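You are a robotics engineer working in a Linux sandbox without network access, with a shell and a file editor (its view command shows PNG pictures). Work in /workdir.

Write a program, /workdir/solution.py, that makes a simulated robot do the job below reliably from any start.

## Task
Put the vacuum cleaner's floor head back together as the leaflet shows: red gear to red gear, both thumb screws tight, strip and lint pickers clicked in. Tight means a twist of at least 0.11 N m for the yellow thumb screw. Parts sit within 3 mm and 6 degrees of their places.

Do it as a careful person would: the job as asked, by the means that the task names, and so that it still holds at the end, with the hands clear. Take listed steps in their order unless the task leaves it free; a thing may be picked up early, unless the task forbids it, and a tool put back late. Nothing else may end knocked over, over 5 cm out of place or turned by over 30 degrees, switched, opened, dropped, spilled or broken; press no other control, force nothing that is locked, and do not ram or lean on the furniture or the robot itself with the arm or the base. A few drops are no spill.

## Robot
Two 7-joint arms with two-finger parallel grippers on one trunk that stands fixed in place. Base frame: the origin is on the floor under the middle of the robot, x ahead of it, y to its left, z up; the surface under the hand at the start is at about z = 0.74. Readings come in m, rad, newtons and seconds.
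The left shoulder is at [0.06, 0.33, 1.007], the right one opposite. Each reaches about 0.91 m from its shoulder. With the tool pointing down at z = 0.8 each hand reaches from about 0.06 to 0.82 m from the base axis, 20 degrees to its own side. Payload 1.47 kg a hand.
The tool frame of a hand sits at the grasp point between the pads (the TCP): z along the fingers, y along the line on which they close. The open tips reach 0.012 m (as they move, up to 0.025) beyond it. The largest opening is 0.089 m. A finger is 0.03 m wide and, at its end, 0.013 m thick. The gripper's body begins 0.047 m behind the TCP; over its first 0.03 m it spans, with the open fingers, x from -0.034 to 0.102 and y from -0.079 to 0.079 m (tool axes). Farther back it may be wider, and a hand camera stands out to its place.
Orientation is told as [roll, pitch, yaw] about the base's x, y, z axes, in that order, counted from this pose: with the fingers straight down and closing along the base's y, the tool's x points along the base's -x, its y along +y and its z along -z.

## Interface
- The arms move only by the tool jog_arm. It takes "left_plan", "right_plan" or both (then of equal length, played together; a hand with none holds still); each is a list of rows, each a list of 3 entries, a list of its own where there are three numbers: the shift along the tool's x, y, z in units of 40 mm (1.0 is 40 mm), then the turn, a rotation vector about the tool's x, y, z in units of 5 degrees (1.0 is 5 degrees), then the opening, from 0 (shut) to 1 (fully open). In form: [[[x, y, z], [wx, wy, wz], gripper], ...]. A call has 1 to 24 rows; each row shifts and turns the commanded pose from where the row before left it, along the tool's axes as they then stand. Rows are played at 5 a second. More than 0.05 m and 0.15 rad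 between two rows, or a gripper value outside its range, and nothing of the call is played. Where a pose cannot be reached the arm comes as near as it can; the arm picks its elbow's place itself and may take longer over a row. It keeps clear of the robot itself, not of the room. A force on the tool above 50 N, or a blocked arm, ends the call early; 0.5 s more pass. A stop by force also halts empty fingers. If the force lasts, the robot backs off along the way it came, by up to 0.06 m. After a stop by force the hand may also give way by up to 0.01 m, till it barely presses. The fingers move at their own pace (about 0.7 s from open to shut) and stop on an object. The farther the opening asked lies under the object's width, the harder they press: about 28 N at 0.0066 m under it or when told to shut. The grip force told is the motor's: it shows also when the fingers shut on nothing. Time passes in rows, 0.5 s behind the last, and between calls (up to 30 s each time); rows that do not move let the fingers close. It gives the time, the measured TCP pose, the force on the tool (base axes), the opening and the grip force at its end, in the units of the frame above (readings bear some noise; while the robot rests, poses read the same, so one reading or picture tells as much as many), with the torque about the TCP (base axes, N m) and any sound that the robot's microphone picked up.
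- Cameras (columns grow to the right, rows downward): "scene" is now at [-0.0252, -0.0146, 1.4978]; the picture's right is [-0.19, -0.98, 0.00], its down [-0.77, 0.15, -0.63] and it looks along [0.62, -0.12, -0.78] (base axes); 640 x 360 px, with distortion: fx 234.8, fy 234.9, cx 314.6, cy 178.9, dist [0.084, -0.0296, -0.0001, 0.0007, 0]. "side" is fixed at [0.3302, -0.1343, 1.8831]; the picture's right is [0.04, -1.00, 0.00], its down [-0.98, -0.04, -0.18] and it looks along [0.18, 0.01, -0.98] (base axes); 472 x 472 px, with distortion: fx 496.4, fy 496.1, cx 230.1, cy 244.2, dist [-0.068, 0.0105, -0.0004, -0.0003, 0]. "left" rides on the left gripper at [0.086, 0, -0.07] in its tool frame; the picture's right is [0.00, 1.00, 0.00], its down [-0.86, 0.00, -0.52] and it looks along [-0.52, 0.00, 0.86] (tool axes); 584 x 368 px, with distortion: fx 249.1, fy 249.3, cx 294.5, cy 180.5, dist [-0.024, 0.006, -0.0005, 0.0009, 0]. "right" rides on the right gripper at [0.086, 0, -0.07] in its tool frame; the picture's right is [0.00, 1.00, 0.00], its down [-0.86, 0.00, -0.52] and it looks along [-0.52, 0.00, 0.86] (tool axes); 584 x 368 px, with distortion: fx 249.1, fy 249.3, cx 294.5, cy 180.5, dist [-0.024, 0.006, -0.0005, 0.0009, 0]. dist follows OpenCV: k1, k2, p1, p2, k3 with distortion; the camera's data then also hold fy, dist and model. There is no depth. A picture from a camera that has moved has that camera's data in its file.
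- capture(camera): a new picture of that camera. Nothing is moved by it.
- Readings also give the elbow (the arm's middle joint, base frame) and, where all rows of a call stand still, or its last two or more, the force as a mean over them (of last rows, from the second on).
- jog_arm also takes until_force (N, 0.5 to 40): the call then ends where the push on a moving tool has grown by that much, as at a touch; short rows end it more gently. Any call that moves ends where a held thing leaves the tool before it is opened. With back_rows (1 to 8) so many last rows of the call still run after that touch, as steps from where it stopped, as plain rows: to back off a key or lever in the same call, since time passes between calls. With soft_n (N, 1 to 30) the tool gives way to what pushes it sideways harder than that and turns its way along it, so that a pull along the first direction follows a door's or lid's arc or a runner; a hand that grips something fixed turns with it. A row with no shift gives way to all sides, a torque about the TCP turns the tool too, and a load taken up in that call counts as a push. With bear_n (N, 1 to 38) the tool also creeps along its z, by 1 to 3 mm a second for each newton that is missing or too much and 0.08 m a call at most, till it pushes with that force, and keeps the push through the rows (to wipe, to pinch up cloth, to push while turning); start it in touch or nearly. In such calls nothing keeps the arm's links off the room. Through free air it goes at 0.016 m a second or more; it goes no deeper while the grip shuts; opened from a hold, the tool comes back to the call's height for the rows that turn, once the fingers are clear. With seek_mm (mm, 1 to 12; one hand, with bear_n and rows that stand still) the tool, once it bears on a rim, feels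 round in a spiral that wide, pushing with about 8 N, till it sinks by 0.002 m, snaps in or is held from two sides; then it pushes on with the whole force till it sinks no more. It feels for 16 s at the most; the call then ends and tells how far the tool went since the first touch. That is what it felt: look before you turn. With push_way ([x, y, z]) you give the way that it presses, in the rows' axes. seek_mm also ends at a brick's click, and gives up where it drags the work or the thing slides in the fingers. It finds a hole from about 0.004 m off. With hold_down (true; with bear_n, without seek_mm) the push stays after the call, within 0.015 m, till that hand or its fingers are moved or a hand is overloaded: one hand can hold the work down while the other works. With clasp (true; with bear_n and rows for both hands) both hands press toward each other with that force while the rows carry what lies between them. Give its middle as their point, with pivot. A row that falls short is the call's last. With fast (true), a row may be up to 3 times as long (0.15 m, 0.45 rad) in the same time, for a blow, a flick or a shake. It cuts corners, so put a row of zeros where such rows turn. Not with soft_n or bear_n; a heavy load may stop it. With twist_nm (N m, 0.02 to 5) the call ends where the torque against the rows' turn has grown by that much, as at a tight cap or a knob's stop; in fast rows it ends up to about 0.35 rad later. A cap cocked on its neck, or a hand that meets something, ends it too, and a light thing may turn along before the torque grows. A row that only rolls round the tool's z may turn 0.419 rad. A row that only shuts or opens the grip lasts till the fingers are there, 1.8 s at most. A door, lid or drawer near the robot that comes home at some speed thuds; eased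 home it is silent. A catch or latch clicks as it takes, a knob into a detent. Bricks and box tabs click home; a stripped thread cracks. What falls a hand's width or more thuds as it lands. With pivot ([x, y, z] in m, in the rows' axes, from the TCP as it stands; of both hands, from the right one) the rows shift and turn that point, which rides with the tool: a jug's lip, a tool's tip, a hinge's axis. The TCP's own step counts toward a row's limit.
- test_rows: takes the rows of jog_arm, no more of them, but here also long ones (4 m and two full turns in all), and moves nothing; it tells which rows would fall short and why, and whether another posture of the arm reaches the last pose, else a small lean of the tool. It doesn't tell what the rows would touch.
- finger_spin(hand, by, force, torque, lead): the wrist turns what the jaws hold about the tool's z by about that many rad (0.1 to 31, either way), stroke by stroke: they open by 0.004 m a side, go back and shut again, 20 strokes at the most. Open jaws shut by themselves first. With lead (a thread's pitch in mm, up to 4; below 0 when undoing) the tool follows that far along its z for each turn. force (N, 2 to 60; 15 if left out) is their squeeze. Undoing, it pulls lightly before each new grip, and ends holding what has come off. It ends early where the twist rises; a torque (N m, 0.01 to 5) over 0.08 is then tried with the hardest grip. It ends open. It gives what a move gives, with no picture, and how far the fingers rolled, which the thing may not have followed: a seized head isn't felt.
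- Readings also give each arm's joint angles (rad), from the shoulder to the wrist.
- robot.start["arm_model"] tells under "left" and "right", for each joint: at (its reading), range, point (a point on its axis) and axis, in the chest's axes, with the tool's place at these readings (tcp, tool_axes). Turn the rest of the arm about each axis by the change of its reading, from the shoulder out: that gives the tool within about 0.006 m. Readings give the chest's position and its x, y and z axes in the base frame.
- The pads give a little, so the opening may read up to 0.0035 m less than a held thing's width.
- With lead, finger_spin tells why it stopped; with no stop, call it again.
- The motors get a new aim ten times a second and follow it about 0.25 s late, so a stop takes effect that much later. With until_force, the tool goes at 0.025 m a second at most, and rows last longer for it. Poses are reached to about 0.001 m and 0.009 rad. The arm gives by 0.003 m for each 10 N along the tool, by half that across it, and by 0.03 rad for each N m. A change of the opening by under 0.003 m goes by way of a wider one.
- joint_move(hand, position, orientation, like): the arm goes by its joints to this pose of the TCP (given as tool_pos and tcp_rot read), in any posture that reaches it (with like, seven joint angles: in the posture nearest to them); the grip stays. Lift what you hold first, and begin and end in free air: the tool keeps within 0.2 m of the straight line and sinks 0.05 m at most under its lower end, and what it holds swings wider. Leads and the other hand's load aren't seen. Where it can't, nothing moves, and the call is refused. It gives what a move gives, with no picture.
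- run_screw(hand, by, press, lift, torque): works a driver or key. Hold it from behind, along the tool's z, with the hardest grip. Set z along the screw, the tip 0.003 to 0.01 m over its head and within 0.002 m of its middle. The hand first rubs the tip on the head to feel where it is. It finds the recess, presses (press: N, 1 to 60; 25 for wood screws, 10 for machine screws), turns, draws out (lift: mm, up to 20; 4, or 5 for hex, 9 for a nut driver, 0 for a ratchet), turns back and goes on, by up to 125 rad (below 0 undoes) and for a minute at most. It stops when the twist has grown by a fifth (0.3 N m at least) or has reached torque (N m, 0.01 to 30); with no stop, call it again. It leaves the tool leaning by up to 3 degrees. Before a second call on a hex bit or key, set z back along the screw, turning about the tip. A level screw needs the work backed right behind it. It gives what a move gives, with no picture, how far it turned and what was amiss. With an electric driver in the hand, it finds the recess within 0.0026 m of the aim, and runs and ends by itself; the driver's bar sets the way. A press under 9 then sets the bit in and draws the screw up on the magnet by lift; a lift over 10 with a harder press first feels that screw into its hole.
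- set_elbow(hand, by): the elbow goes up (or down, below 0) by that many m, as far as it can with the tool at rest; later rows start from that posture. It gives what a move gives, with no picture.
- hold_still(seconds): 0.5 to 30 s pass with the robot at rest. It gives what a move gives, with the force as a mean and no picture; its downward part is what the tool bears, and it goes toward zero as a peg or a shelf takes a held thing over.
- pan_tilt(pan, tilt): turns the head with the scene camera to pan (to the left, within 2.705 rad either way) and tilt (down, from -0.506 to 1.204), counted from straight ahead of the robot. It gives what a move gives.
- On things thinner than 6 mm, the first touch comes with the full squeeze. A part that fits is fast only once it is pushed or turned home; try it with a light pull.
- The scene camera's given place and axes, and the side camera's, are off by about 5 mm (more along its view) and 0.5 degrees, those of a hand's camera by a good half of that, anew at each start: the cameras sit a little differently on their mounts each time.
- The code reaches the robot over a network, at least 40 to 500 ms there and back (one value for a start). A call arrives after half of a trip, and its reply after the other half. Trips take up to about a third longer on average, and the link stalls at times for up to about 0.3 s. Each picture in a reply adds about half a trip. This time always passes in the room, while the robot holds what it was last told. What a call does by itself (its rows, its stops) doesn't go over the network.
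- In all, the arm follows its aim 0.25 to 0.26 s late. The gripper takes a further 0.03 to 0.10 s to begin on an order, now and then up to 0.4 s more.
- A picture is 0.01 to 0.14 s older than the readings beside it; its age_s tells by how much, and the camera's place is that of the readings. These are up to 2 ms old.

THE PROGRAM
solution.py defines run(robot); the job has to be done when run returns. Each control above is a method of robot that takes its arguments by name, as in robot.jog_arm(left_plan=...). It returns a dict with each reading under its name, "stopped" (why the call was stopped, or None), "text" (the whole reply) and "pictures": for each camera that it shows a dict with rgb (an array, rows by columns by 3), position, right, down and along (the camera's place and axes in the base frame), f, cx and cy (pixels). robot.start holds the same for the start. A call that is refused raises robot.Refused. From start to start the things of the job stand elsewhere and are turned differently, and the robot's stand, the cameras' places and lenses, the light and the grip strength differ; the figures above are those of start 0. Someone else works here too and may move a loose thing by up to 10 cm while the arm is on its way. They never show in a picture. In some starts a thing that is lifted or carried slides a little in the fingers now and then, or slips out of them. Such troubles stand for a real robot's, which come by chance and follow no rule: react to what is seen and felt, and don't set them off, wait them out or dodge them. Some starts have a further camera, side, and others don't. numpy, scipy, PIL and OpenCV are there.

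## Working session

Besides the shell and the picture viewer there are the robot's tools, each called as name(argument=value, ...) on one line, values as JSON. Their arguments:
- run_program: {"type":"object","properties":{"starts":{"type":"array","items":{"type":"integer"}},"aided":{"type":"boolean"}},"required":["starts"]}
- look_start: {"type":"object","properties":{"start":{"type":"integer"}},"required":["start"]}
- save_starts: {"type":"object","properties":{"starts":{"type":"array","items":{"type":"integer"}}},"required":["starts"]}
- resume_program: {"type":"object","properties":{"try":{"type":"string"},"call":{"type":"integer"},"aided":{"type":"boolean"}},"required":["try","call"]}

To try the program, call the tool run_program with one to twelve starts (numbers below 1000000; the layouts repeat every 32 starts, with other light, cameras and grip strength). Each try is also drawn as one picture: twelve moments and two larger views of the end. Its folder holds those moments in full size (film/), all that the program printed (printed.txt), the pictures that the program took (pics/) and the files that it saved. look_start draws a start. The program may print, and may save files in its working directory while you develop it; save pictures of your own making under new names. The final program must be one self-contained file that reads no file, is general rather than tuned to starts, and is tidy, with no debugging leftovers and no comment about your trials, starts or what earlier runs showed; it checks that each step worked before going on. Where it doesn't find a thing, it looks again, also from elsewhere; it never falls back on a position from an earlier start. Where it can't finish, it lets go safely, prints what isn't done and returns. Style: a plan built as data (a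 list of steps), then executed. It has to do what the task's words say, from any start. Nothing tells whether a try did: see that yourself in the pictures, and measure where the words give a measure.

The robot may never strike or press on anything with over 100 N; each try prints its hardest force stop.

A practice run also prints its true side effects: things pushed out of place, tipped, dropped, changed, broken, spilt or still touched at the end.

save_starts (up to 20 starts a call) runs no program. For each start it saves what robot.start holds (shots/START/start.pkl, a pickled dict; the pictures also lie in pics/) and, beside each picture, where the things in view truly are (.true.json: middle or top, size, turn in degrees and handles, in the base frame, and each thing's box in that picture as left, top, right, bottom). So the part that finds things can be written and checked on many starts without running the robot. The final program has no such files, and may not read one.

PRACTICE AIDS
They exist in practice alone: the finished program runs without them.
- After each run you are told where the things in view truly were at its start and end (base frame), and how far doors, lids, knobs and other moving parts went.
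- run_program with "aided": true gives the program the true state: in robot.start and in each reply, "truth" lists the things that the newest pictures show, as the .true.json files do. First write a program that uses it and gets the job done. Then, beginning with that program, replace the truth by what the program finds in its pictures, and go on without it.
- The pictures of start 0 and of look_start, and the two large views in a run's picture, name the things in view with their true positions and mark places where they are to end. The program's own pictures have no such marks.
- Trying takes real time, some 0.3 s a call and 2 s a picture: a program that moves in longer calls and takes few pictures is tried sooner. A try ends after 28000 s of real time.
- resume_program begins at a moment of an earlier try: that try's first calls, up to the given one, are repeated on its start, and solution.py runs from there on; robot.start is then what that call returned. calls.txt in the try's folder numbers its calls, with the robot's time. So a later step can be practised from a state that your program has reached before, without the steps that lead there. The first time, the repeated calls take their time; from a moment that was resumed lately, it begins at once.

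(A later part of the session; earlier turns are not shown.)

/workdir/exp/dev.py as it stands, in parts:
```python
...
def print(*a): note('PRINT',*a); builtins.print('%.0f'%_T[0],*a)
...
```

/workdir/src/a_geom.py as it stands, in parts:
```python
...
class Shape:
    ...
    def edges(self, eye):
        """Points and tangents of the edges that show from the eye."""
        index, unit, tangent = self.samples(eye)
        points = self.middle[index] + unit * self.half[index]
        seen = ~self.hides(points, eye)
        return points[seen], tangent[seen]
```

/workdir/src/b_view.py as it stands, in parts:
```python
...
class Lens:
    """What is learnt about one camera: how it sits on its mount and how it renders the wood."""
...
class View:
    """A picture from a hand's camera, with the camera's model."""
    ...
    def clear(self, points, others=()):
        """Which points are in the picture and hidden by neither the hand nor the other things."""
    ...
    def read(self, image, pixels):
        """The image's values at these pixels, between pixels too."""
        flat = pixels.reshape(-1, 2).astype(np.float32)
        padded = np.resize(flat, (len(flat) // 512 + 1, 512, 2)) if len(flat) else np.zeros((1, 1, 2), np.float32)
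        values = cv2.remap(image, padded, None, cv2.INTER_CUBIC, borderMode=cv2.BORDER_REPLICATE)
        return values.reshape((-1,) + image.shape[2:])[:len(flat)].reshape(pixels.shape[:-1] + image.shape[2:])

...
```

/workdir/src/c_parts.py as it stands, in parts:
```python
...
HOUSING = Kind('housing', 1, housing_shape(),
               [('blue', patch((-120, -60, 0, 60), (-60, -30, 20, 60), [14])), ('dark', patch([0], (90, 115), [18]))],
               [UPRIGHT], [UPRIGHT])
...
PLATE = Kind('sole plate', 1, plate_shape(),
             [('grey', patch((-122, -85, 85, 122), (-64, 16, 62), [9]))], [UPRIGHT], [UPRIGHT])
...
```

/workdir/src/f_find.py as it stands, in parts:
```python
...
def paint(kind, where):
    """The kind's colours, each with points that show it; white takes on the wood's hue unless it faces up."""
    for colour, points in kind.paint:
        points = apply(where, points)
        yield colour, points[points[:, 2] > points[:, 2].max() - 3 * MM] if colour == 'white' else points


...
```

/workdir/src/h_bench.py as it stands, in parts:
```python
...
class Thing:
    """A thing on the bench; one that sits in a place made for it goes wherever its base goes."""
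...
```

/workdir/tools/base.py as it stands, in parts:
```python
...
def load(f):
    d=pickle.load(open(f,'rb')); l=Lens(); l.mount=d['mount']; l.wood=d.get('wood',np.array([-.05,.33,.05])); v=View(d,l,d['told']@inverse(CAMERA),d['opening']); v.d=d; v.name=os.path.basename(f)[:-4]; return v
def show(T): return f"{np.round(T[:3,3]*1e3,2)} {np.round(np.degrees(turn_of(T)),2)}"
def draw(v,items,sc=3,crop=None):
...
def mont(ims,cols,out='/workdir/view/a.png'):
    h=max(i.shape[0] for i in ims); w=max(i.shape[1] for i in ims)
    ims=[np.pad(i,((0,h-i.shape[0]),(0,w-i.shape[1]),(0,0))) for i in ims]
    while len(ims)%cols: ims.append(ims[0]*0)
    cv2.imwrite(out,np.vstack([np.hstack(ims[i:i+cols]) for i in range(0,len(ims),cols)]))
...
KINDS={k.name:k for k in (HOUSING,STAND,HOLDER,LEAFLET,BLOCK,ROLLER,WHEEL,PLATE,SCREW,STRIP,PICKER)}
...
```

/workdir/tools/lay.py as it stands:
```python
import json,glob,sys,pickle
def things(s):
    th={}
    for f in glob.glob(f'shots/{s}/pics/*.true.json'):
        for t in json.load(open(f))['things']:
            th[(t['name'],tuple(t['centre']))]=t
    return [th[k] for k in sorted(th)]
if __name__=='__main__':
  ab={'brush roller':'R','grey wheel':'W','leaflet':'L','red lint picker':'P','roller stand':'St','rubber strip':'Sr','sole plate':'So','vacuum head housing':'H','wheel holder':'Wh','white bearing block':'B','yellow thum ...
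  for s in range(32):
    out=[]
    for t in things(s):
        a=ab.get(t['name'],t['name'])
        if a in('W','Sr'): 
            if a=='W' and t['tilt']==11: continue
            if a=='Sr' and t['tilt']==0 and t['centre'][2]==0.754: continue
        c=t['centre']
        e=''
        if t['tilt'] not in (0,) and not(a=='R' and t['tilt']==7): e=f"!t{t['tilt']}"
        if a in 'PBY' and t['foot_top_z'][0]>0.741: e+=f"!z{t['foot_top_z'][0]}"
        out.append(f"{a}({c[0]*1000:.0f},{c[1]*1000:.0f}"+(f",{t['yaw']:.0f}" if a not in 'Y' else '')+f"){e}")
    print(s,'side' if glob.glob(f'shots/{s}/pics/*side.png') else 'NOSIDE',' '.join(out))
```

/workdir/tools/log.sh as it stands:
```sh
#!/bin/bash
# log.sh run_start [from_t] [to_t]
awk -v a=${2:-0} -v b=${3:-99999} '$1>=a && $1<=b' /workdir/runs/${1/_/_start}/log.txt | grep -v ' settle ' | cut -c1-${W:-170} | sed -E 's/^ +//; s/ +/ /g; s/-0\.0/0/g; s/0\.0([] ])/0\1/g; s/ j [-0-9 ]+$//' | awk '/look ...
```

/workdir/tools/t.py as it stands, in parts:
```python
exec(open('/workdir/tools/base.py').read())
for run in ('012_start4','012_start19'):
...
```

```bash
cd /workdir && tools/log.sh 020_10 0 580 | cut -c1-200
```

```text
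0 ===== find the parts
#0r #1r #2r 26.4 admit housing [459.8 -251.4 740][0 0 -93.1] 0.65
26.4 admit leaflet [820 -258.0 740][45.1 -53.1 -88.4] 0.63
#3r #4r #5r 52.2 mount right [4.4 2.1 -1.3][0.3 0.2 0.1] H [460.4 -245.6 740][0 0 -93.2] 0.77
52.2 admit leaflet [820 -251.3 740][45.0 -53.3 -88.7] 0.62
#6l #7l #8l #9l #10l #11l 99.0 mount left [-0.9 1.2 -0.6][-0.1 0.4 -0.3] H [460.4 -245.7 739.6][0 0 -92.7] 0.75
99.0 admit sole plate [600.2 -528.3 740][0 0 -0.4] 0.64
99.0 admit roller stand [702.0 -292.9 740][0 0 -86.6] 0.66
99.0 admit wheel holder [496.0 54.4 740][0 0 -96.3] 0.52
99.0 admit brush roller [724.3 -291.8 770][0 0 -86.6] nest 0.73
99.0 admit rubber strip [672.8 -294.7 745.0][0 0 -86.6] nest 0.66
99.0 admit wheel [524.0 86.4 768.0][0 0 -96.7] nest 0.94
99.0 admit wheel [516.5 17.0 768.0][0 0 -95.2] nest 0.80
99.0 doubt thumb screw [463.1 95.7 746.0][0 0 -96.3] nest 0.00
99.0 admit thumb screw [469.6 -59.2 740][0 0 0] 0.73
99.0 admit thumb screw [643.7 53.8 740][0 0 0] 0.62
99.0 admit lint picker [715.7 143.9 740][0 0 84.1] 0.62
99.0 admit lint picker [665.6 185.5 740][0 0 140.9] 0.60
99.0 admit bearing block [538.3 226.0 740][0 0 20.7] 0.64
99.0 admit bearing block [378.1 46.3 740][0 0 24.1] 0.59
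99.0 ===== bearing blocks into their sockets
99.0 TAKE bearing block left cost 0.5 lean 0 w 24 [538.3 226.0 740][0 0 20.7]
#12l 131.6 confirm bearing block [-0.1 -0.2 0][0 0 -0.8] 0.54
140.2 shut [0.5 -0.2 -0.8][0 0.1 0.1] F [0 0.1 0] w 24.0 
#13l 141.3 memorise [-0.8 -0.2 0.9][0 -0.1 -0.1]
143.5 carry lean 0 stop 0.0
#14l 152.4 follow [-1.3 0 1.3][0 0.3 -0.1] score 0.75 gain 07 of 0.70
152.4 housing [1.0 0.1 0][0 0 0] 0.67
#15l 157.0 follow [-1.5 0 1.4][0 0.2 0] score 0.73 gain 09 of 0.67
157.0 housing [0.4 -0.6 0][0 0 0.3] 0.70
161.4 hover [0.4 0.5 17.0][0.1 -0.1 -0.1] F [-0.2 -0.2 -0.6] w 24.0 
163.2 touch [-0.2 -1.0 11.4][0.2 -0.1 -0.2] F [-0.3 0.2 -0.6] w 24.0 STOP
165.3 bear [1.0 -0.6 10][0.2 0 -0.1] F [-1.8 3.9 8.7] w 24.0 
169.4 bear [-1.6 -1.0 0.4][-1.1 -0.8 0.8] F [-1.1 2.3 6.8] w 24.0 ['the left tool went since the first touch: [0028, 0002, 0098]'] STOP
#16l 174.9 housing [-0.5 -2.0 0][0 0 0.2] 0.66
187.7 press [1.1 -1.1 -0.5][0.1 -0.2 0] F [-2.4 3.0 9.1] w 0 
189.4 FELT bearing block [-0.5] ''
#17l 190.6 housing [0 0.2 0][0 0 0] 0.78
190.6 TAKE bearing block right cost 1.5 lean 0 w 24 [378.1 46.3 740][0 0 24.1]
#18r 207.2 confirm bearing block [0.2 -0.1 0][0 0 -1.5] 0.58
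214.1 shut [-0.1 0.4 1.0][0 0.1 -0.2] F [0.3 0.3 0.3] w 24.1 
#19r 215.2 memorise [-1.6 0 0.8][-0.1 -0.9 0]
217.2 carry lean 0 stop 7.0
#20r 226.9 follow [-0.4 -0.1 0.1][-0.2 1.3 0] score 0.71 gain 0.00 of 0.73
226.9 housing [-0.5 -0.5 0][0 0 -0.5] 0.68
#21r 231.7 follow [-0.1 -0.1 -0.3][-0.1 0.9 0] score 0.71 gain 0.00 of 0.75
231.7 housing [0.3 -0.2 0][0 0 0.1] 0.51
234.2 hover [-0.2 0.1 16.9][0.2 -0.1 -0.3] F [-0.2 -0.3 0.1] w 24.1 
236.0 touch [-0.4 -0.7 10.4][0.2 -0.1 -0.3] F [-0.1 -0.7 0.6] w 24.1 STOP
238.1 bear [0.5 -0.8 0.9][0.1 -0.4 -0.2] F [-1.9 1.3 5.8] w 24.1 
#22r 243.8 housing [1.6 -0.9 0][0 0 0.7] 0.67
257.7 press [1.1 -0.5 -0.5][-0.2 -0.2 0.2] F [-1.9 0.2 9.4] w 0 
259.5 FELT bearing block [-0.5] ''
#23r 260.6 housing [-0.7 0.3 0][0 0 0.2] 0.72
260.6 ===== roller into the blocks, red gear to red gear
260.6 TAKE brush roller right cost 0.4 lean 0 w 30 [724.3 -291.8 770][0 0 -86.6]
#24r 268.6 confirm roller stand [1.0 -0.4 0][0 0 -0.1] 0.66
268.6 confirm brush roller [-1.0 0.1 0][0 0 0.1] 0.66
277.1 shut [-0.4 -0.2 0][0 0.2 0.1] F [0.1 -0.2 0.2] w 29.6 
#25r 278.2 memorise [0.7 0 -1.5][0 0.1 0.2]
280.4 carry lean 0 stop 0.0
#26r 288.5 follow [-0.1 0 0.2][0 0.1 -0.1] score 0.59 gain 03 of 0.69
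288.5 housing [0.7 0.2 0][0 0 -0.1] 0.71
#27r 293.0 follow [0 0 0.1][0 0.7 -0.1] score 0.61 gain -0.13 of 0.62
293.0 housing [-0.3 0.1 0][0 0 0] 0.70
297.6 hover [0.7 0.4 15.5][0.1 -0.2 -0.1] F [0.3 0.1 -1.4] w 29.6 
300.1 touch [0.7 0.5 -0.2][0.1 -0.2 0] F [0 -0.6 0] w 29.6 
#28r 304.4 housing [0.2 0 0][0 0 0.1] 0.72
318.6 press [-0.4 -0.2 -0.9][-0.1 -0.7 0] F [-1.3 -1.5 8.8] w 0 
330 press [2.2 -0.7 -0.7][0 -0.2 0.1] F [-0.6 -0.2 8.9] w 0 
331.7 FELT brush roller [-0.9 -0.7] ''
#29r 332.9 housing [0 0.2 0][0 0 -0.1] 0.78
332.9 ===== wheels into their forks
332.9 TAKE wheel right cost 0.7 lean 0 w 14 [524.0 86.4 768.0][0 0 -96.7]
#30r 341.2 confirm wheel holder [-0.2 -0.8 0][0 0 -0.3] 0.78
341.2 confirm wheel [-3.9 0.8 0][0 0 0.6] 0.43
353.1 shut [0.7 -0.8 -0.4][0.2 0 0] F [0.1 0 0] w 15.6 
#31r 354.2 memorise [3.1 0.1 0.3][-0.2 0.6 0.2]
356.5 carry lean 0 stop 0.0
#32r 368.9 follow [0.1 0 -0.3][0 0.1 0] score 0.57 gain 0.01 of 0.77
368.9 housing [-0.3 -0.6 0][0 0 0] 0.73
#33r 373.6 follow [-0.1 0.1 0.1][-0.1 -0.5 -0.1] score 0.61 gain 02 of 0.71
373.6 housing [0 -0.3 0][0 0 0] 0.70
378.0 hover [0.3 0.4 19.8][-0.2 0 0] F [-0.4 0.4 0.2] w 15.6 
380.7 touch [-1.5 0.3 5.3][0.3 -0.1 0.1] F [0 -0.2 -0.4] w 15.6 STOP
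382.9 bear [-0.2 0.8 5.3][0 -0.2 0] F [-4.2 -1.4 9.8] w 15.6 
399.9 bear [0.1 -3.4 0.2][0.9 -1.4 -0.7] F [-0.7 0.2 7.8] w 15.6 ['the right tool went since the first touch: [0.0006, 0044, 0049]'] 
#34r 405.6 housing [2.6 -3.0 0][0 0 -0.3] 0.70
417.6 press [2.4 -0.1 -0.2][-0.1 -0.4 -0.2] F [-1.4 -0.6 9.9] w 0 
419.3 FELT wheel [-0.2] ''
#35r 420.4 housing [-0.1 0.1 0][0 0 0] 0.77
420.4 TAKE wheel right cost 0.3 lean 0 w 14 [516.2 16.1 768.0][0 0 -95.5]
#36r 427.5 confirm wheel holder [0 -0.2 0][0 0 0.1] 0.69
427.5 confirm wheel [-3.9 0.4 0][0 0 -0.6] 0.42
438.4 shut [0.3 0 -1.4][0 0.1 -0.1] F [0.1 0.1 0.1] w 15.3 
#37r 439.5 memorise [2.7 0.1 0.1][-0.2 0.5 0.1]
441.8 carry lean 0 stop 1.5
#38r 455.9 follow [-0.4 -0.1 0.9][0 -0.4 0] score 0.52 gain 04 of 0.69
455.9 housing [0.3 0.3 0][0 0 0.1] 0.77
#39r 460.4 follow [0 0 -0.4][0 0 -0.1] score 0.56 gain 0.00 of 0.75
460.4 housing [-0.4 -0.2 0][0 0 -0.1] 0.73
461.9 hover [-0.1 -0.2 20.3][0 0.1 -0.2] F [-1.4 -0.7 1.0] w 15.3 
464.5 touch [0.4 1.0 6.7][0 0.1 -0.2] F [-0.6 -0.7 -0.1] w 15.3 STOP
466.7 bear [0.3 1.0 6.4][-0.1 0.2 -0.1] F [-4.5 -0.7 9.7] w 15.3 
469.4 bear [-2.0 0.9 0.2][-0.1 -0.7 -0.1] F [-2.6 -0.3 7.3] w 15.3 ['the right tool went since the first touch: [0021, 0001, 0061]'] STOP
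#40r 474.6 housing [1.0 0.2 0][0 0 0.2] 0.76
486.7 press [1.9 0.1 -0.3][0 -0.1 -0.1] F [-1.3 -0.3 9.3] w 0 
488.5 FELT wheel [-0.3] ''
#41r 489.7 housing [0 -0.3 0][0 0 0] 0.77
489.7 ===== sole plate onto the housing
489.7 TAKE sole plate right cost 0.4 lean 0 w 12 [600.2 -528.3 740][0 0 -0.4]
#42r 496.8 confirm sole plate [0.3 -0.6 0][0 0 -0.2] 0.73
505.7 shut [0.3 0.8 0.2][-0.2 -0.1 0.1] F [0 -0.3 -0.2] w 11.7 
#43r 506.9 memorise [-0.6 0 -0.6][-0.1 0 0]
509.1 carry lean 0 stop 1.5
#44r 515.9 follow [0.1 0.1 -0.1][0.1 -0.2 0.1] score 0.69 gain 0.00 of 0.69
515.9 housing [-0.7 0.4 0][0 0 -0.2] 0.13
515.9 PRINT the housing is not where it was
515.9 carry lean 0 stop 0.0
#45r 524.7 follow [0 0 0][0 -0.1 0] score 0.68 gain 00 of 0.85
529.9 hover [0.2 0 11.5][0 -0.2 0.1] F [-0.6 0 -0.4] w 11.7 
532.5 touch [1.5 1.0 -0.1][0 -0.1 0.1] F [-0.1 -0.1 -0.8] w 11.7 STOP
#46r 545.1 housing [0.1 0.2 0][0 0 -0.2] 0.78
545.1 TAKE sole plate right cost 1.2 lean 0 w 12 [485.7 -492.5 740][0 0 -2.3]
#47r 553.4 confirm sole plate [1.1 0.8 0][0 0 0.1] 0.70
560.6 shut [-0.1 0.5 1.0][0 -0.1 0.1] F [-0.1 0.4 0.2] w 11.8 
#48r 561.8 memorise [-0.1 0.1 -0.6][-0.2 0 0.1]
564.0 carry lean 0 stop 1.5
#49r 569.9 follow [0.1 0.1 -0.1][0.1 -0.2 0] score 0.70 gain 00 of 0.71
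569.9 housing [-0.5 0.4 0][0 0 -0.1] 0.16
569.9 PRINT the housing is not where it was
569.9 carry lean 0 stop 0.0
#50r 577.6 follow [0 0.1 0][0 0 0] score 0.67 gain 01 of 0.85
```

```bash
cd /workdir
grep -A1 -h "follow" runs/020_start{0,9,12}/log.txt | grep -B1 housing | awk '/follow/{next}{print}' | grep -v '^--' | awk '{print $NF}' | tr '\n' ' '; echo
for s in 0 9 12; do echo == $s; grep -n "===== sole" -A22 runs/020_start$s/log.txt | grep -E "housing|carry|PRINT|bear|touch"| cut -c1-150; done
cat > /tmp/a.py <<'E'
exec(open('/workdir/tools/base.py').read())
L=pickle.load(open('/workdir/runs/020_start10/looks.pkl','rb'))
for i in (44,49):
    d=dict(L[i]); d['rgb']=np.full((368,584,3),128,np.uint8); l=Lens(); l.mount=d['mount']
    v=View(d,l,d['tcp'],d['opening']); th=[Thing(KINDS[n],p) for n,p,_ in d['things']]
    H=[t for t in th if t.kind is HOUSING][0]; oth=[t.body for t in th if t is not H]+[(PLATE.shape,v.tool@d['load'][1])]
    print(show(v.tool),show(H.pose))
    for c,p in paint(HOUSING,H.pose): print(c,v.clear(p,oth).astype(int))
    print(len(v.edges(HOUSING.shape,H.pose,oth)[0]))
    v.name='x'
    mont([draw(v,[H.body]+oth,1.5)],1)
E
python3 /tmp/a.py
```

```text
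0.68 0.70 0.57 0.46 0.60 0.57 0.78 0.72 0.74 0.69 0.68 0.62 0.61 0.74 0.72 0.49 0.48 0.54 0.47 0.67 0.65 0.68 0.69 0.75 0.76 0.74 0.74 0.75 0.74 0.73 0.37 0.68 0.69 0.63 0.64 0.60 0.58 0.71 0.71 0.73 0.70 0.78 0.71 0.66 0.60 0.77 0.73 0.74 0.75 0.70 0.64 0.72 0.73 0.38 0.38 0.79 0.71 0.66 0.56 0.54 0.60 0.64 0.70 0.74 0.50 0.52 
== 0
167: 504.8 ===== sole plate onto the housing
174- 522.9 carry lean 0 stop 1.5
177- 533.4 housing [-0.5 -0.9 0.0][0.0 0.0 -0.1] 0.68
181- 543.6    touch [0.1 0.6 0.5][0.1 -0.1 -0.1] F [1.0 2.0 -1.1] w 11.6  
183- 548.9 housing [0.1 0.0 0.0][0.0 0.0 0.1] 0.58
189- 575.2 housing [0.8 0.9 0.0][0.0 0.0 0.2] 0.60
== 9
284:1155.2 ===== sole plate onto the housing
292-1171.6 carry lean 0 stop 3.0
295-1177.6 housing [-0.3 0.6 0.0][0.0 0.0 -0.1] 0.37
302-1190.0    touch [-0.0 -0.3 1.5][-0.2 0.1 0.1] F [0.3 -0.8 -0.9] w 11.6  
304-1194.3 housing [-0.2 0.3 0.0][0.0 0.0 0.1] 0.67
== 12
225: 656.5 ===== sole plate onto the housing
235- 680.4 carry lean 0 stop 1.5
238- 689.3 housing [0.2 0.1 0.0][0.0 0.0 -0.0] 0.79
243- 699.4    touch [-0.5 0.5 0.3][0.0 0.1 0.1] F [0.2 -0.9 0.3] w 11.5  
245- 703.4 housing [-0.6 0.2 0.0][0.0 0.0 0.1] 0.72
[ 545.8 -297.9  844.3] [ 124.58 -129.64   -0.32] [ 465.69 -252.52  739.59] [ -0.    -0.   -92.19]
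blue [0 0 0 0 0 0 0 0 0 0 1 0 0 0 1 0]
dark [0 0]
393
[ 545.4 -298.3  842.7] [ 124.67 -129.61   -0.  ] [ 465.79 -252.33  739.59] [ -0.    -0.   -92.35]
blue [0 0 0 0 0 0 0 0 0 0 1 0 0 0 1 0]
dark [0 0]
366
```

View /workdir/runs/020_start10/film.png

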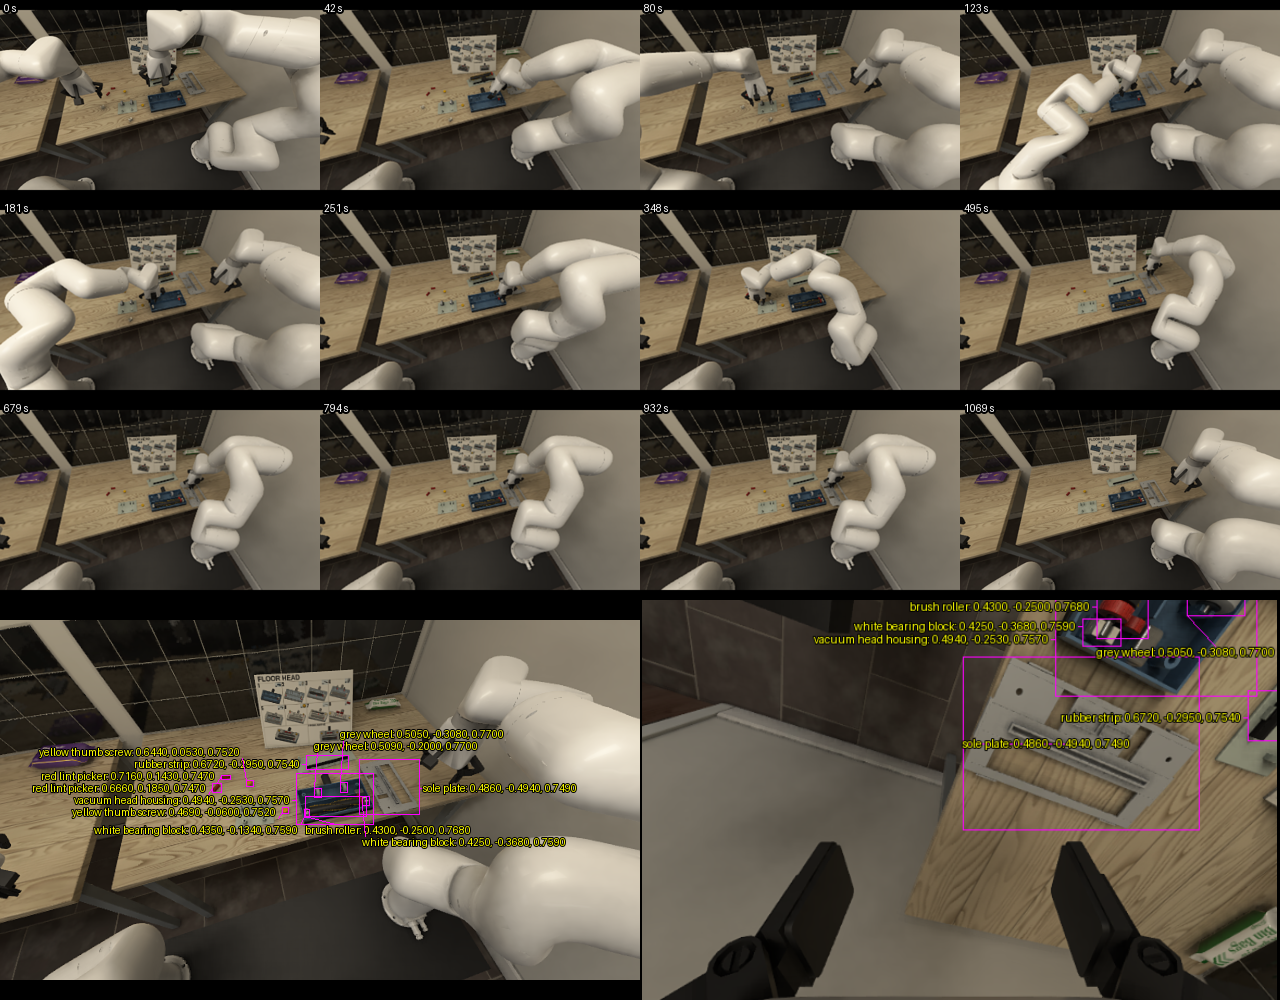

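```bash
cd /workdir && tools/log.sh 020_9 100 1160 | grep -vE "follow|memorise|hover|shut|^[#0-9rl ]* ?[0-9.]+ housing" | cut -c1-150; echo; tools/log.sh 020_9 1660 1760| cut -c1-150; echo; tools/log.sh 020_12 880 960| cut -c1-150
```

```text
#11l 100.9 mount left [0.4 0.5 -3.5][0.5 0.1 -0.2] H [427.1 -237.6 739.4][0 0 -88.4] 0.73
100.9 admit sole plate [506.2 -555.6 740][0 0 52.4] 0.72
100.9 admit roller stand [636.4 -169.7 740][0 0 -85.5] 0.51
100.9 admit wheel holder [506.0 37.7 740][0 0 -86.1] 0.49
100.9 admit brush roller [657.8 -168.5 770][0 0 -85.4] nest 0.74
100.9 admit rubber strip [606.5 -173.1 745.0][0 0 -85.4] nest 0.58
100.9 admit wheel [532.3 3.9 768.0][0 0 -85.2] nest 0.77
100.9 admit wheel [527.6 74.4 768.0][0 0 -88.1] nest 0.68
100.9 doubt thumb screw [474.0 71.2 746.0][0 0 -86.1] nest 0.00
100.9 admit thumb screw [643.7 107.4 740][0 0 0] 0.71
100.9 admit thumb screw [392.4 6.3 740][0 0 0] 0.62
100.9 admit lint picker [347.8 -17.8 740][0 0 102.0] 0.67
100.9 admit lint picker [587.5 69.9 740][0 0 93.3] 0.61
100.9 admit bearing block [645.4 210.9 740][0 0 117.7] 0.54
100.9 admit bearing block [544.9 141.2 740][0 0 68.4] 0.46
100.9 ===== bearing blocks into their sockets
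100.9 TAKE bearing block left cost 0.8 lean 0 w 24 [645.4 210.9 740][0 0 117.7]
#12l 132.2 confirm bearing block [1.0 0.2 0][0 0 -0.3] 0.56
145.1 carry lean 0 stop 0.0
165.2 touch [1.1 0.2 10.5][0 -0.2 0] F [-0.9 1.1 -0.3] w 24.1 STOP
167.3 bear [1.4 -0.3 10.3][-0.1 -0.2 0] F [-2.2 3.6 9.1] w 24.1 
171.7 bear [-1.3 0.2 0.3][-1.0 -0.7 0.7] F [-1.1 2.1 6.9] w 24.1 ['the left tool went since the first touch: [0026, 0.0004, 0099]'] STOP
190.4 press [1.7 -1.9 -0.3][-0.3 -0.2 0] F [-1.3 2.2 8.8] w 0 
192.2 FELT bearing block [-0.3] ''
193.5 TAKE bearing block right cost 1.5 lean 0 w 24 [544.9 141.2 740][0 0 68.4]
#18r 212.0 confirm bearing block [0.7 0 0][0 0 2.9] 0.63
225.1 carry lean 0 stop 7.0
247.7 touch [0.1 -0.6 10.2][-0.1 0 0.1] F [-0.7 0 0.1] w 24.3 STOP
249.9 bear [0.1 -0.4 1.4][0 -0.1 0.2] F [-1.5 0.6 5.1] w 24.3 
266.7 press [0.3 0 -0.2][0.2 0.2 0.1] F [-3.3 2.1 10.2] w 0 
268.5 FELT bearing block [-0.2] ''
269.7 ===== roller into the blocks, red gear to red gear
269.7 TAKE brush roller right cost 0.5 lean 0 w 30 [657.8 -168.5 770][0 0 -85.4]
#24r 278.1 confirm roller stand [0.4 -0.7 0][0 0 0.1] 0.54
278.1 confirm brush roller [0 0.6 0][0 0 -0.2] 0.59
288.5 carry lean 0 stop 0.0
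307.2 touch [0.2 1.4 7.3][0.2 -0.1 0.1] F [-0.2 -0.4 0] w 29.5 STOP
309.3 bear [0.3 1.1 4.7][0.6 -0.3 0] F [-2.4 -0.6 6.9] w 29.5 
326.5 press [2.4 -0.5 5.7][0.2 -0.6 -0.4] F [-0.3 -0.4 8.1] w 0 
339.2 press [1.2 0.2 1.1][0 -0.1 0.1] F [-0.5 0 8.7] w 0 
352.9 press [2.1 -1.9 5.6][0.3 -0.6 -0.2] F [-1.8 -3.5 15.3] w 0 
363.3 press [3.2 0.5 0.9][0.4 -0.4 0] F [-1.5 -0.4 15.3] w 0 
365.1 FELT brush roller [5.6 0.9] ''
366.2 DRAG brush roller right [26.0 0 0] lean 0
382.3 on top [-0.6 -1.0 0.5][0 0 -0.1] F [0.5 0.3 0.1] w 0 STOP
387.4 dragged [26.2 0 -10.9][0 0 -0.1] F [0.6 -0.2 -0.5] w 0 
#30r #31r #32r #33r 414.1 inspect brush roller [398.0 -230.2 753.0][0 0 95.0]
414.1 admit brush roller [391.7 -237.9 770.8][1.4 1.5 -87.8] 0.71
414.1 DRAG brush roller right [26.0 0 0] lean 0
443.0 on top [-0.8 0.3 0.5][0.2 -0.1 0.2] F [0.3 -0.1 1.2] w 0 STOP
448.3 dragged [24.5 1.2 -9.5][0.2 -0.1 0.2] F [-0.4 -0.4 0.1] w 0 
#34r #35r #36r #37r 481.0 inspect brush roller [398.3 -232.1 753.0][0 0 90]
481.0 admit brush roller [391.9 -237.7 770.8][1.3 1.4 -87.9] 0.71
481.0 DRAG brush roller right [25.1 -6.7 0] lean 0
511.6 on top [1.8 1.0 0.6][0.4 -0.2 0.1] F [0.1 0.3 1.1] w 0.2 STOP
516.8 dragged [25.7 -4.0 -12.3][0.4 -0.1 0.1] F [0.3 -0.6 0.5] w 0.2 
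#38r #39r #40r #41r 548.9 inspect brush roller [398.5 -236.9 753.0][0 0 90]
548.9 admit brush roller [391.9 -241.2 770.4][1.4 1.5 -87.9] 0.71
576.4 press [2.4 0 5.6][0.6 -0.4 0] F [-0.4 -0.7 8.2] w 0.1 
586.8 press [2.2 1.1 1.1][0 -0.2 0.1] F [-0.6 -0.4 9.2] w 0.1 
598.4 press [2.7 1.7 5.5][0.6 -0.5 0.1] F [-1.9 -1.7 15.2] w 0.1 
610.6 press [4.0 -0.9 1.1][0.1 -0.3 -0.3] F [-1.6 -0.8 15.2] w 0.1 
612.3 FELT brush roller [5.5 1.1] ''
613.4 DRAG brush roller right [26.0 0 0] lean 0
626.5 on top [0.7 0 0.6][-0.1 0 -0.2] F [0.7 0.1 -0.4] w 0.1 STOP
631.7 dragged [27.4 0.9 -12.1][-0.1 0 -0.2] F [0 0.2 1.6] w 0.1 
#43r #44r #45r #46r 663.3 inspect brush roller [398.1 -234.7 753.0][0 0 90]
663.3 admit brush roller [391.9 -240 770.8][1.4 1.5 -88.0] 0.71
683.9 press [3.3 0.4 6.2][0.5 -0.4 -0.2] F [-1.9 -1.2 8.7] w 0 
695.8 press [3.0 -0.8 0.9][-0.1 -0.3 -0.1] F [-0.5 -0.4 9.2] w 0 
707.2 press [3.2 0.7 5.6][0.5 -0.1 0.1] F [-2.4 -2.1 16.3] w 0 
720.6 press [0.3 1.1 0.9][0.4 -0.4 0.2] F [-2.8 -0.3 15.9] w 0 
722.4 FELT brush roller [5.6 0.9] ''
723.5 DRAG brush roller right [26.0 0 0] lean 0
740.1 on top [0.8 1.8 0.7][-0.2 -0.1 0.3] F [-0.1 0.3 0.9] w 0 STOP
745.3 dragged [26.8 3.0 -11.2][0 0.1 0.1] F [-0.4 0.2 -0.1] w 0 
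#48r #49r #50r #51r 777.1 inspect brush roller [397.8 -234.8 753.0][0 0 95.0]
777.1 admit brush roller [392.0 -240.5 770.7][1.4 1.4 -87.9] 0.72
798.4 press [-0.3 0.5 5.9][0.2 -0.3 -0.1] F [-0.9 -1.6 9.1] w 0.2 
810 press [2.0 -2.0 1.1][0.4 -0.3 0] F [-0.2 -0.2 8.5] w 0.2 
822.6 press [3.9 -0.8 5.7][0.4 0 0] F [-4.2 -3.0 16.3] w 0.2 
836.8 press [3.1 0.2 0.9][0.2 -0.9 -0.5] F [-1.5 -1.0 14.9] w 0.2 
838.5 FELT brush roller [5.7 0.9] ''
839.6 DRAG brush roller right [26.0 0 0] lean 0
853.1 on top [0.6 -0.8 0.7][-0.2 0.3 0] F [-0.4 -0.8 1.1] w 0.2 STOP
858.2 dragged [26.6 0.3 -10.8][-0.2 0.3 0] F [0.5 0.6 0.2] w 0.2 
#53r #54r #55r #56r 890.5 inspect brush roller [402.6 -229.6 753.0][0 0 90]
890.5 admit brush roller [391.9 -237.8 770.9][1.5 1.5 -88.0] 0.70
890.5 DRAG brush roller right [22.5 -13.0 0] lean 0
921.4 on top [-0.7 0.4 0.3][0 0 0.3] F [-0.1 0.5 1.0] w 0 STOP
926.5 dragged [22.3 -12.4 -13.8][0 0 -0.2] F [0 0.7 0.3] w 0 
#57r #58r #59r #60r 958.8 inspect brush roller [398.4 -237.0 753.0][0 0 90]
958.8 admit brush roller [391.4 -242.0 766.6][-0.1 -0.1 -87.8] 0.70
986.1 press [2.3 -0.8 -0.6][0.2 -0.3 -0.2] F [-0.2 -1.8 9.0] w 0.1 
1000.2 press [3.2 2.2 -0.6][0 -0.2 -0.2] F [0 -0.2 9.4] w 0.1 
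1002.0 FELT brush roller [-0.6 -0.6] ''
1003.1 ===== wheels into their forks
1003.1 TAKE wheel left cost 0.6 lean 0 w 14 [532.3 3.9 768.0][0 0 -85.2]
#62l 1019.1 confirm wheel holder [0.1 -1.2 0][0 0 0] 0.62
1019.1 confirm wheel [-0.5 0.6 0][0 0 -0.8] 0.53
1031.1 carry lean 0 stop 0.0
1050.4 touch [0.5 -0.9 0.1][0.2 0 0.1] F [-1.5 1.0 1.7] w 15.9 
1064.4 press [0.2 -0.8 -0.4][-0.5 -0.5 0] F [-1.7 3.1 8.7] w 0 
1066.2 FELT wheel [-0.4] ''
1067.2 TAKE wheel right cost 0.7 lean 0 w 14 [527.6 73.2 768.0][0 0 -88.1]
#68r 1084.9 confirm wheel holder [-0.6 0.9 0][0 0 -0.5] 0.53
1084.9 confirm wheel [-1.0 -0.2 0][0 0 2.1] 0.56
1098.0 carry lean 0 stop 0.0
1136.8 touch [0.1 -0.9 1.2][-0.3 0.2 -0.2] F [0.6 0.7 1.6] w 14.1 STOP
1152.3 press [3.0 0.2 -0.1][0 -0.3 0] F [-0.9 0 9.0] w 0 
1154.1 FELT wheel [-0.1] ''
1155.2 ===== sole plate onto the housing
1155.2 TAKE sole plate right cost 0.5 lean 0 w 12 [506.2 -555.6 740][0 0 52.4]

1689.0 spun [-0.4 -0.7 -1.2][0.6 -0.3 -1.8] F [-0.3 -0.1 -0.1] w 32.4 ['fingers rolled: 12.601', 'strokes: 5'] 
#99r 1691.5 housing [-0.3 -0.1 0][0 0 0.1] 0.68
1691.5 SCREW [-0.1 -0.1 -4.9][0.1 0 0] 0.75
1704.6 spun [0.3 -0.1 -0.1][0.1 0 -14.9] F [0 0.1 -0.2] w 32.7 ['fingers rolled: 0.035', 'strokes: 2', 'stopped: the twist at the wrist rose to the to
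#100r 1707.2 housing [0.1 0.3 0][0 0 0] 0.68
1707.2 SCREW [0 0 -5.1][0.1 0 0] 0.71
1730.4 spun [-0.5 -0.5 0.7][-0.1 -0.2 179.7] F [-0.2 -0.1 0] w 32.7 ['fingers rolled: 0.0', 'strokes: 2', 'stopped: the twist at the wrist rose to the
#101r 1733.0 housing [0 0 0][0 0 0] 0.00
1733.0 PRINT the housing is not where it was
#102r 1738.9 housing [-0.7 -0.4 0][0 0 0.2] 0.77
#103r 1743.7 housing [0.5 0.2 0][0 0 -0.1] 0.71
1743.7 SCREW [0 0 -5.4][0 0 0] 0.90

924.0 spun [0.7 0.7 -2.2][-0.2 -0.2 -2.4] F [0 -0.1 -0.1] w 32.3 ['fingers rolled: 12.601', 'strokes: 6'] 
#71l 926.0 housing [0 0 0][0 0 0] 0.00
926.0 PRINT the housing is not where it was
#72l 932.4 housing [-0.2 1.1 0][0 0 0] 0.53
#73l 938.5 housing [1.0 0.1 0][0 0 -0.1] 0.57
938.5 SCREW [0 -0.4 -2.6][0.2 -0.1 0] 0.75
```

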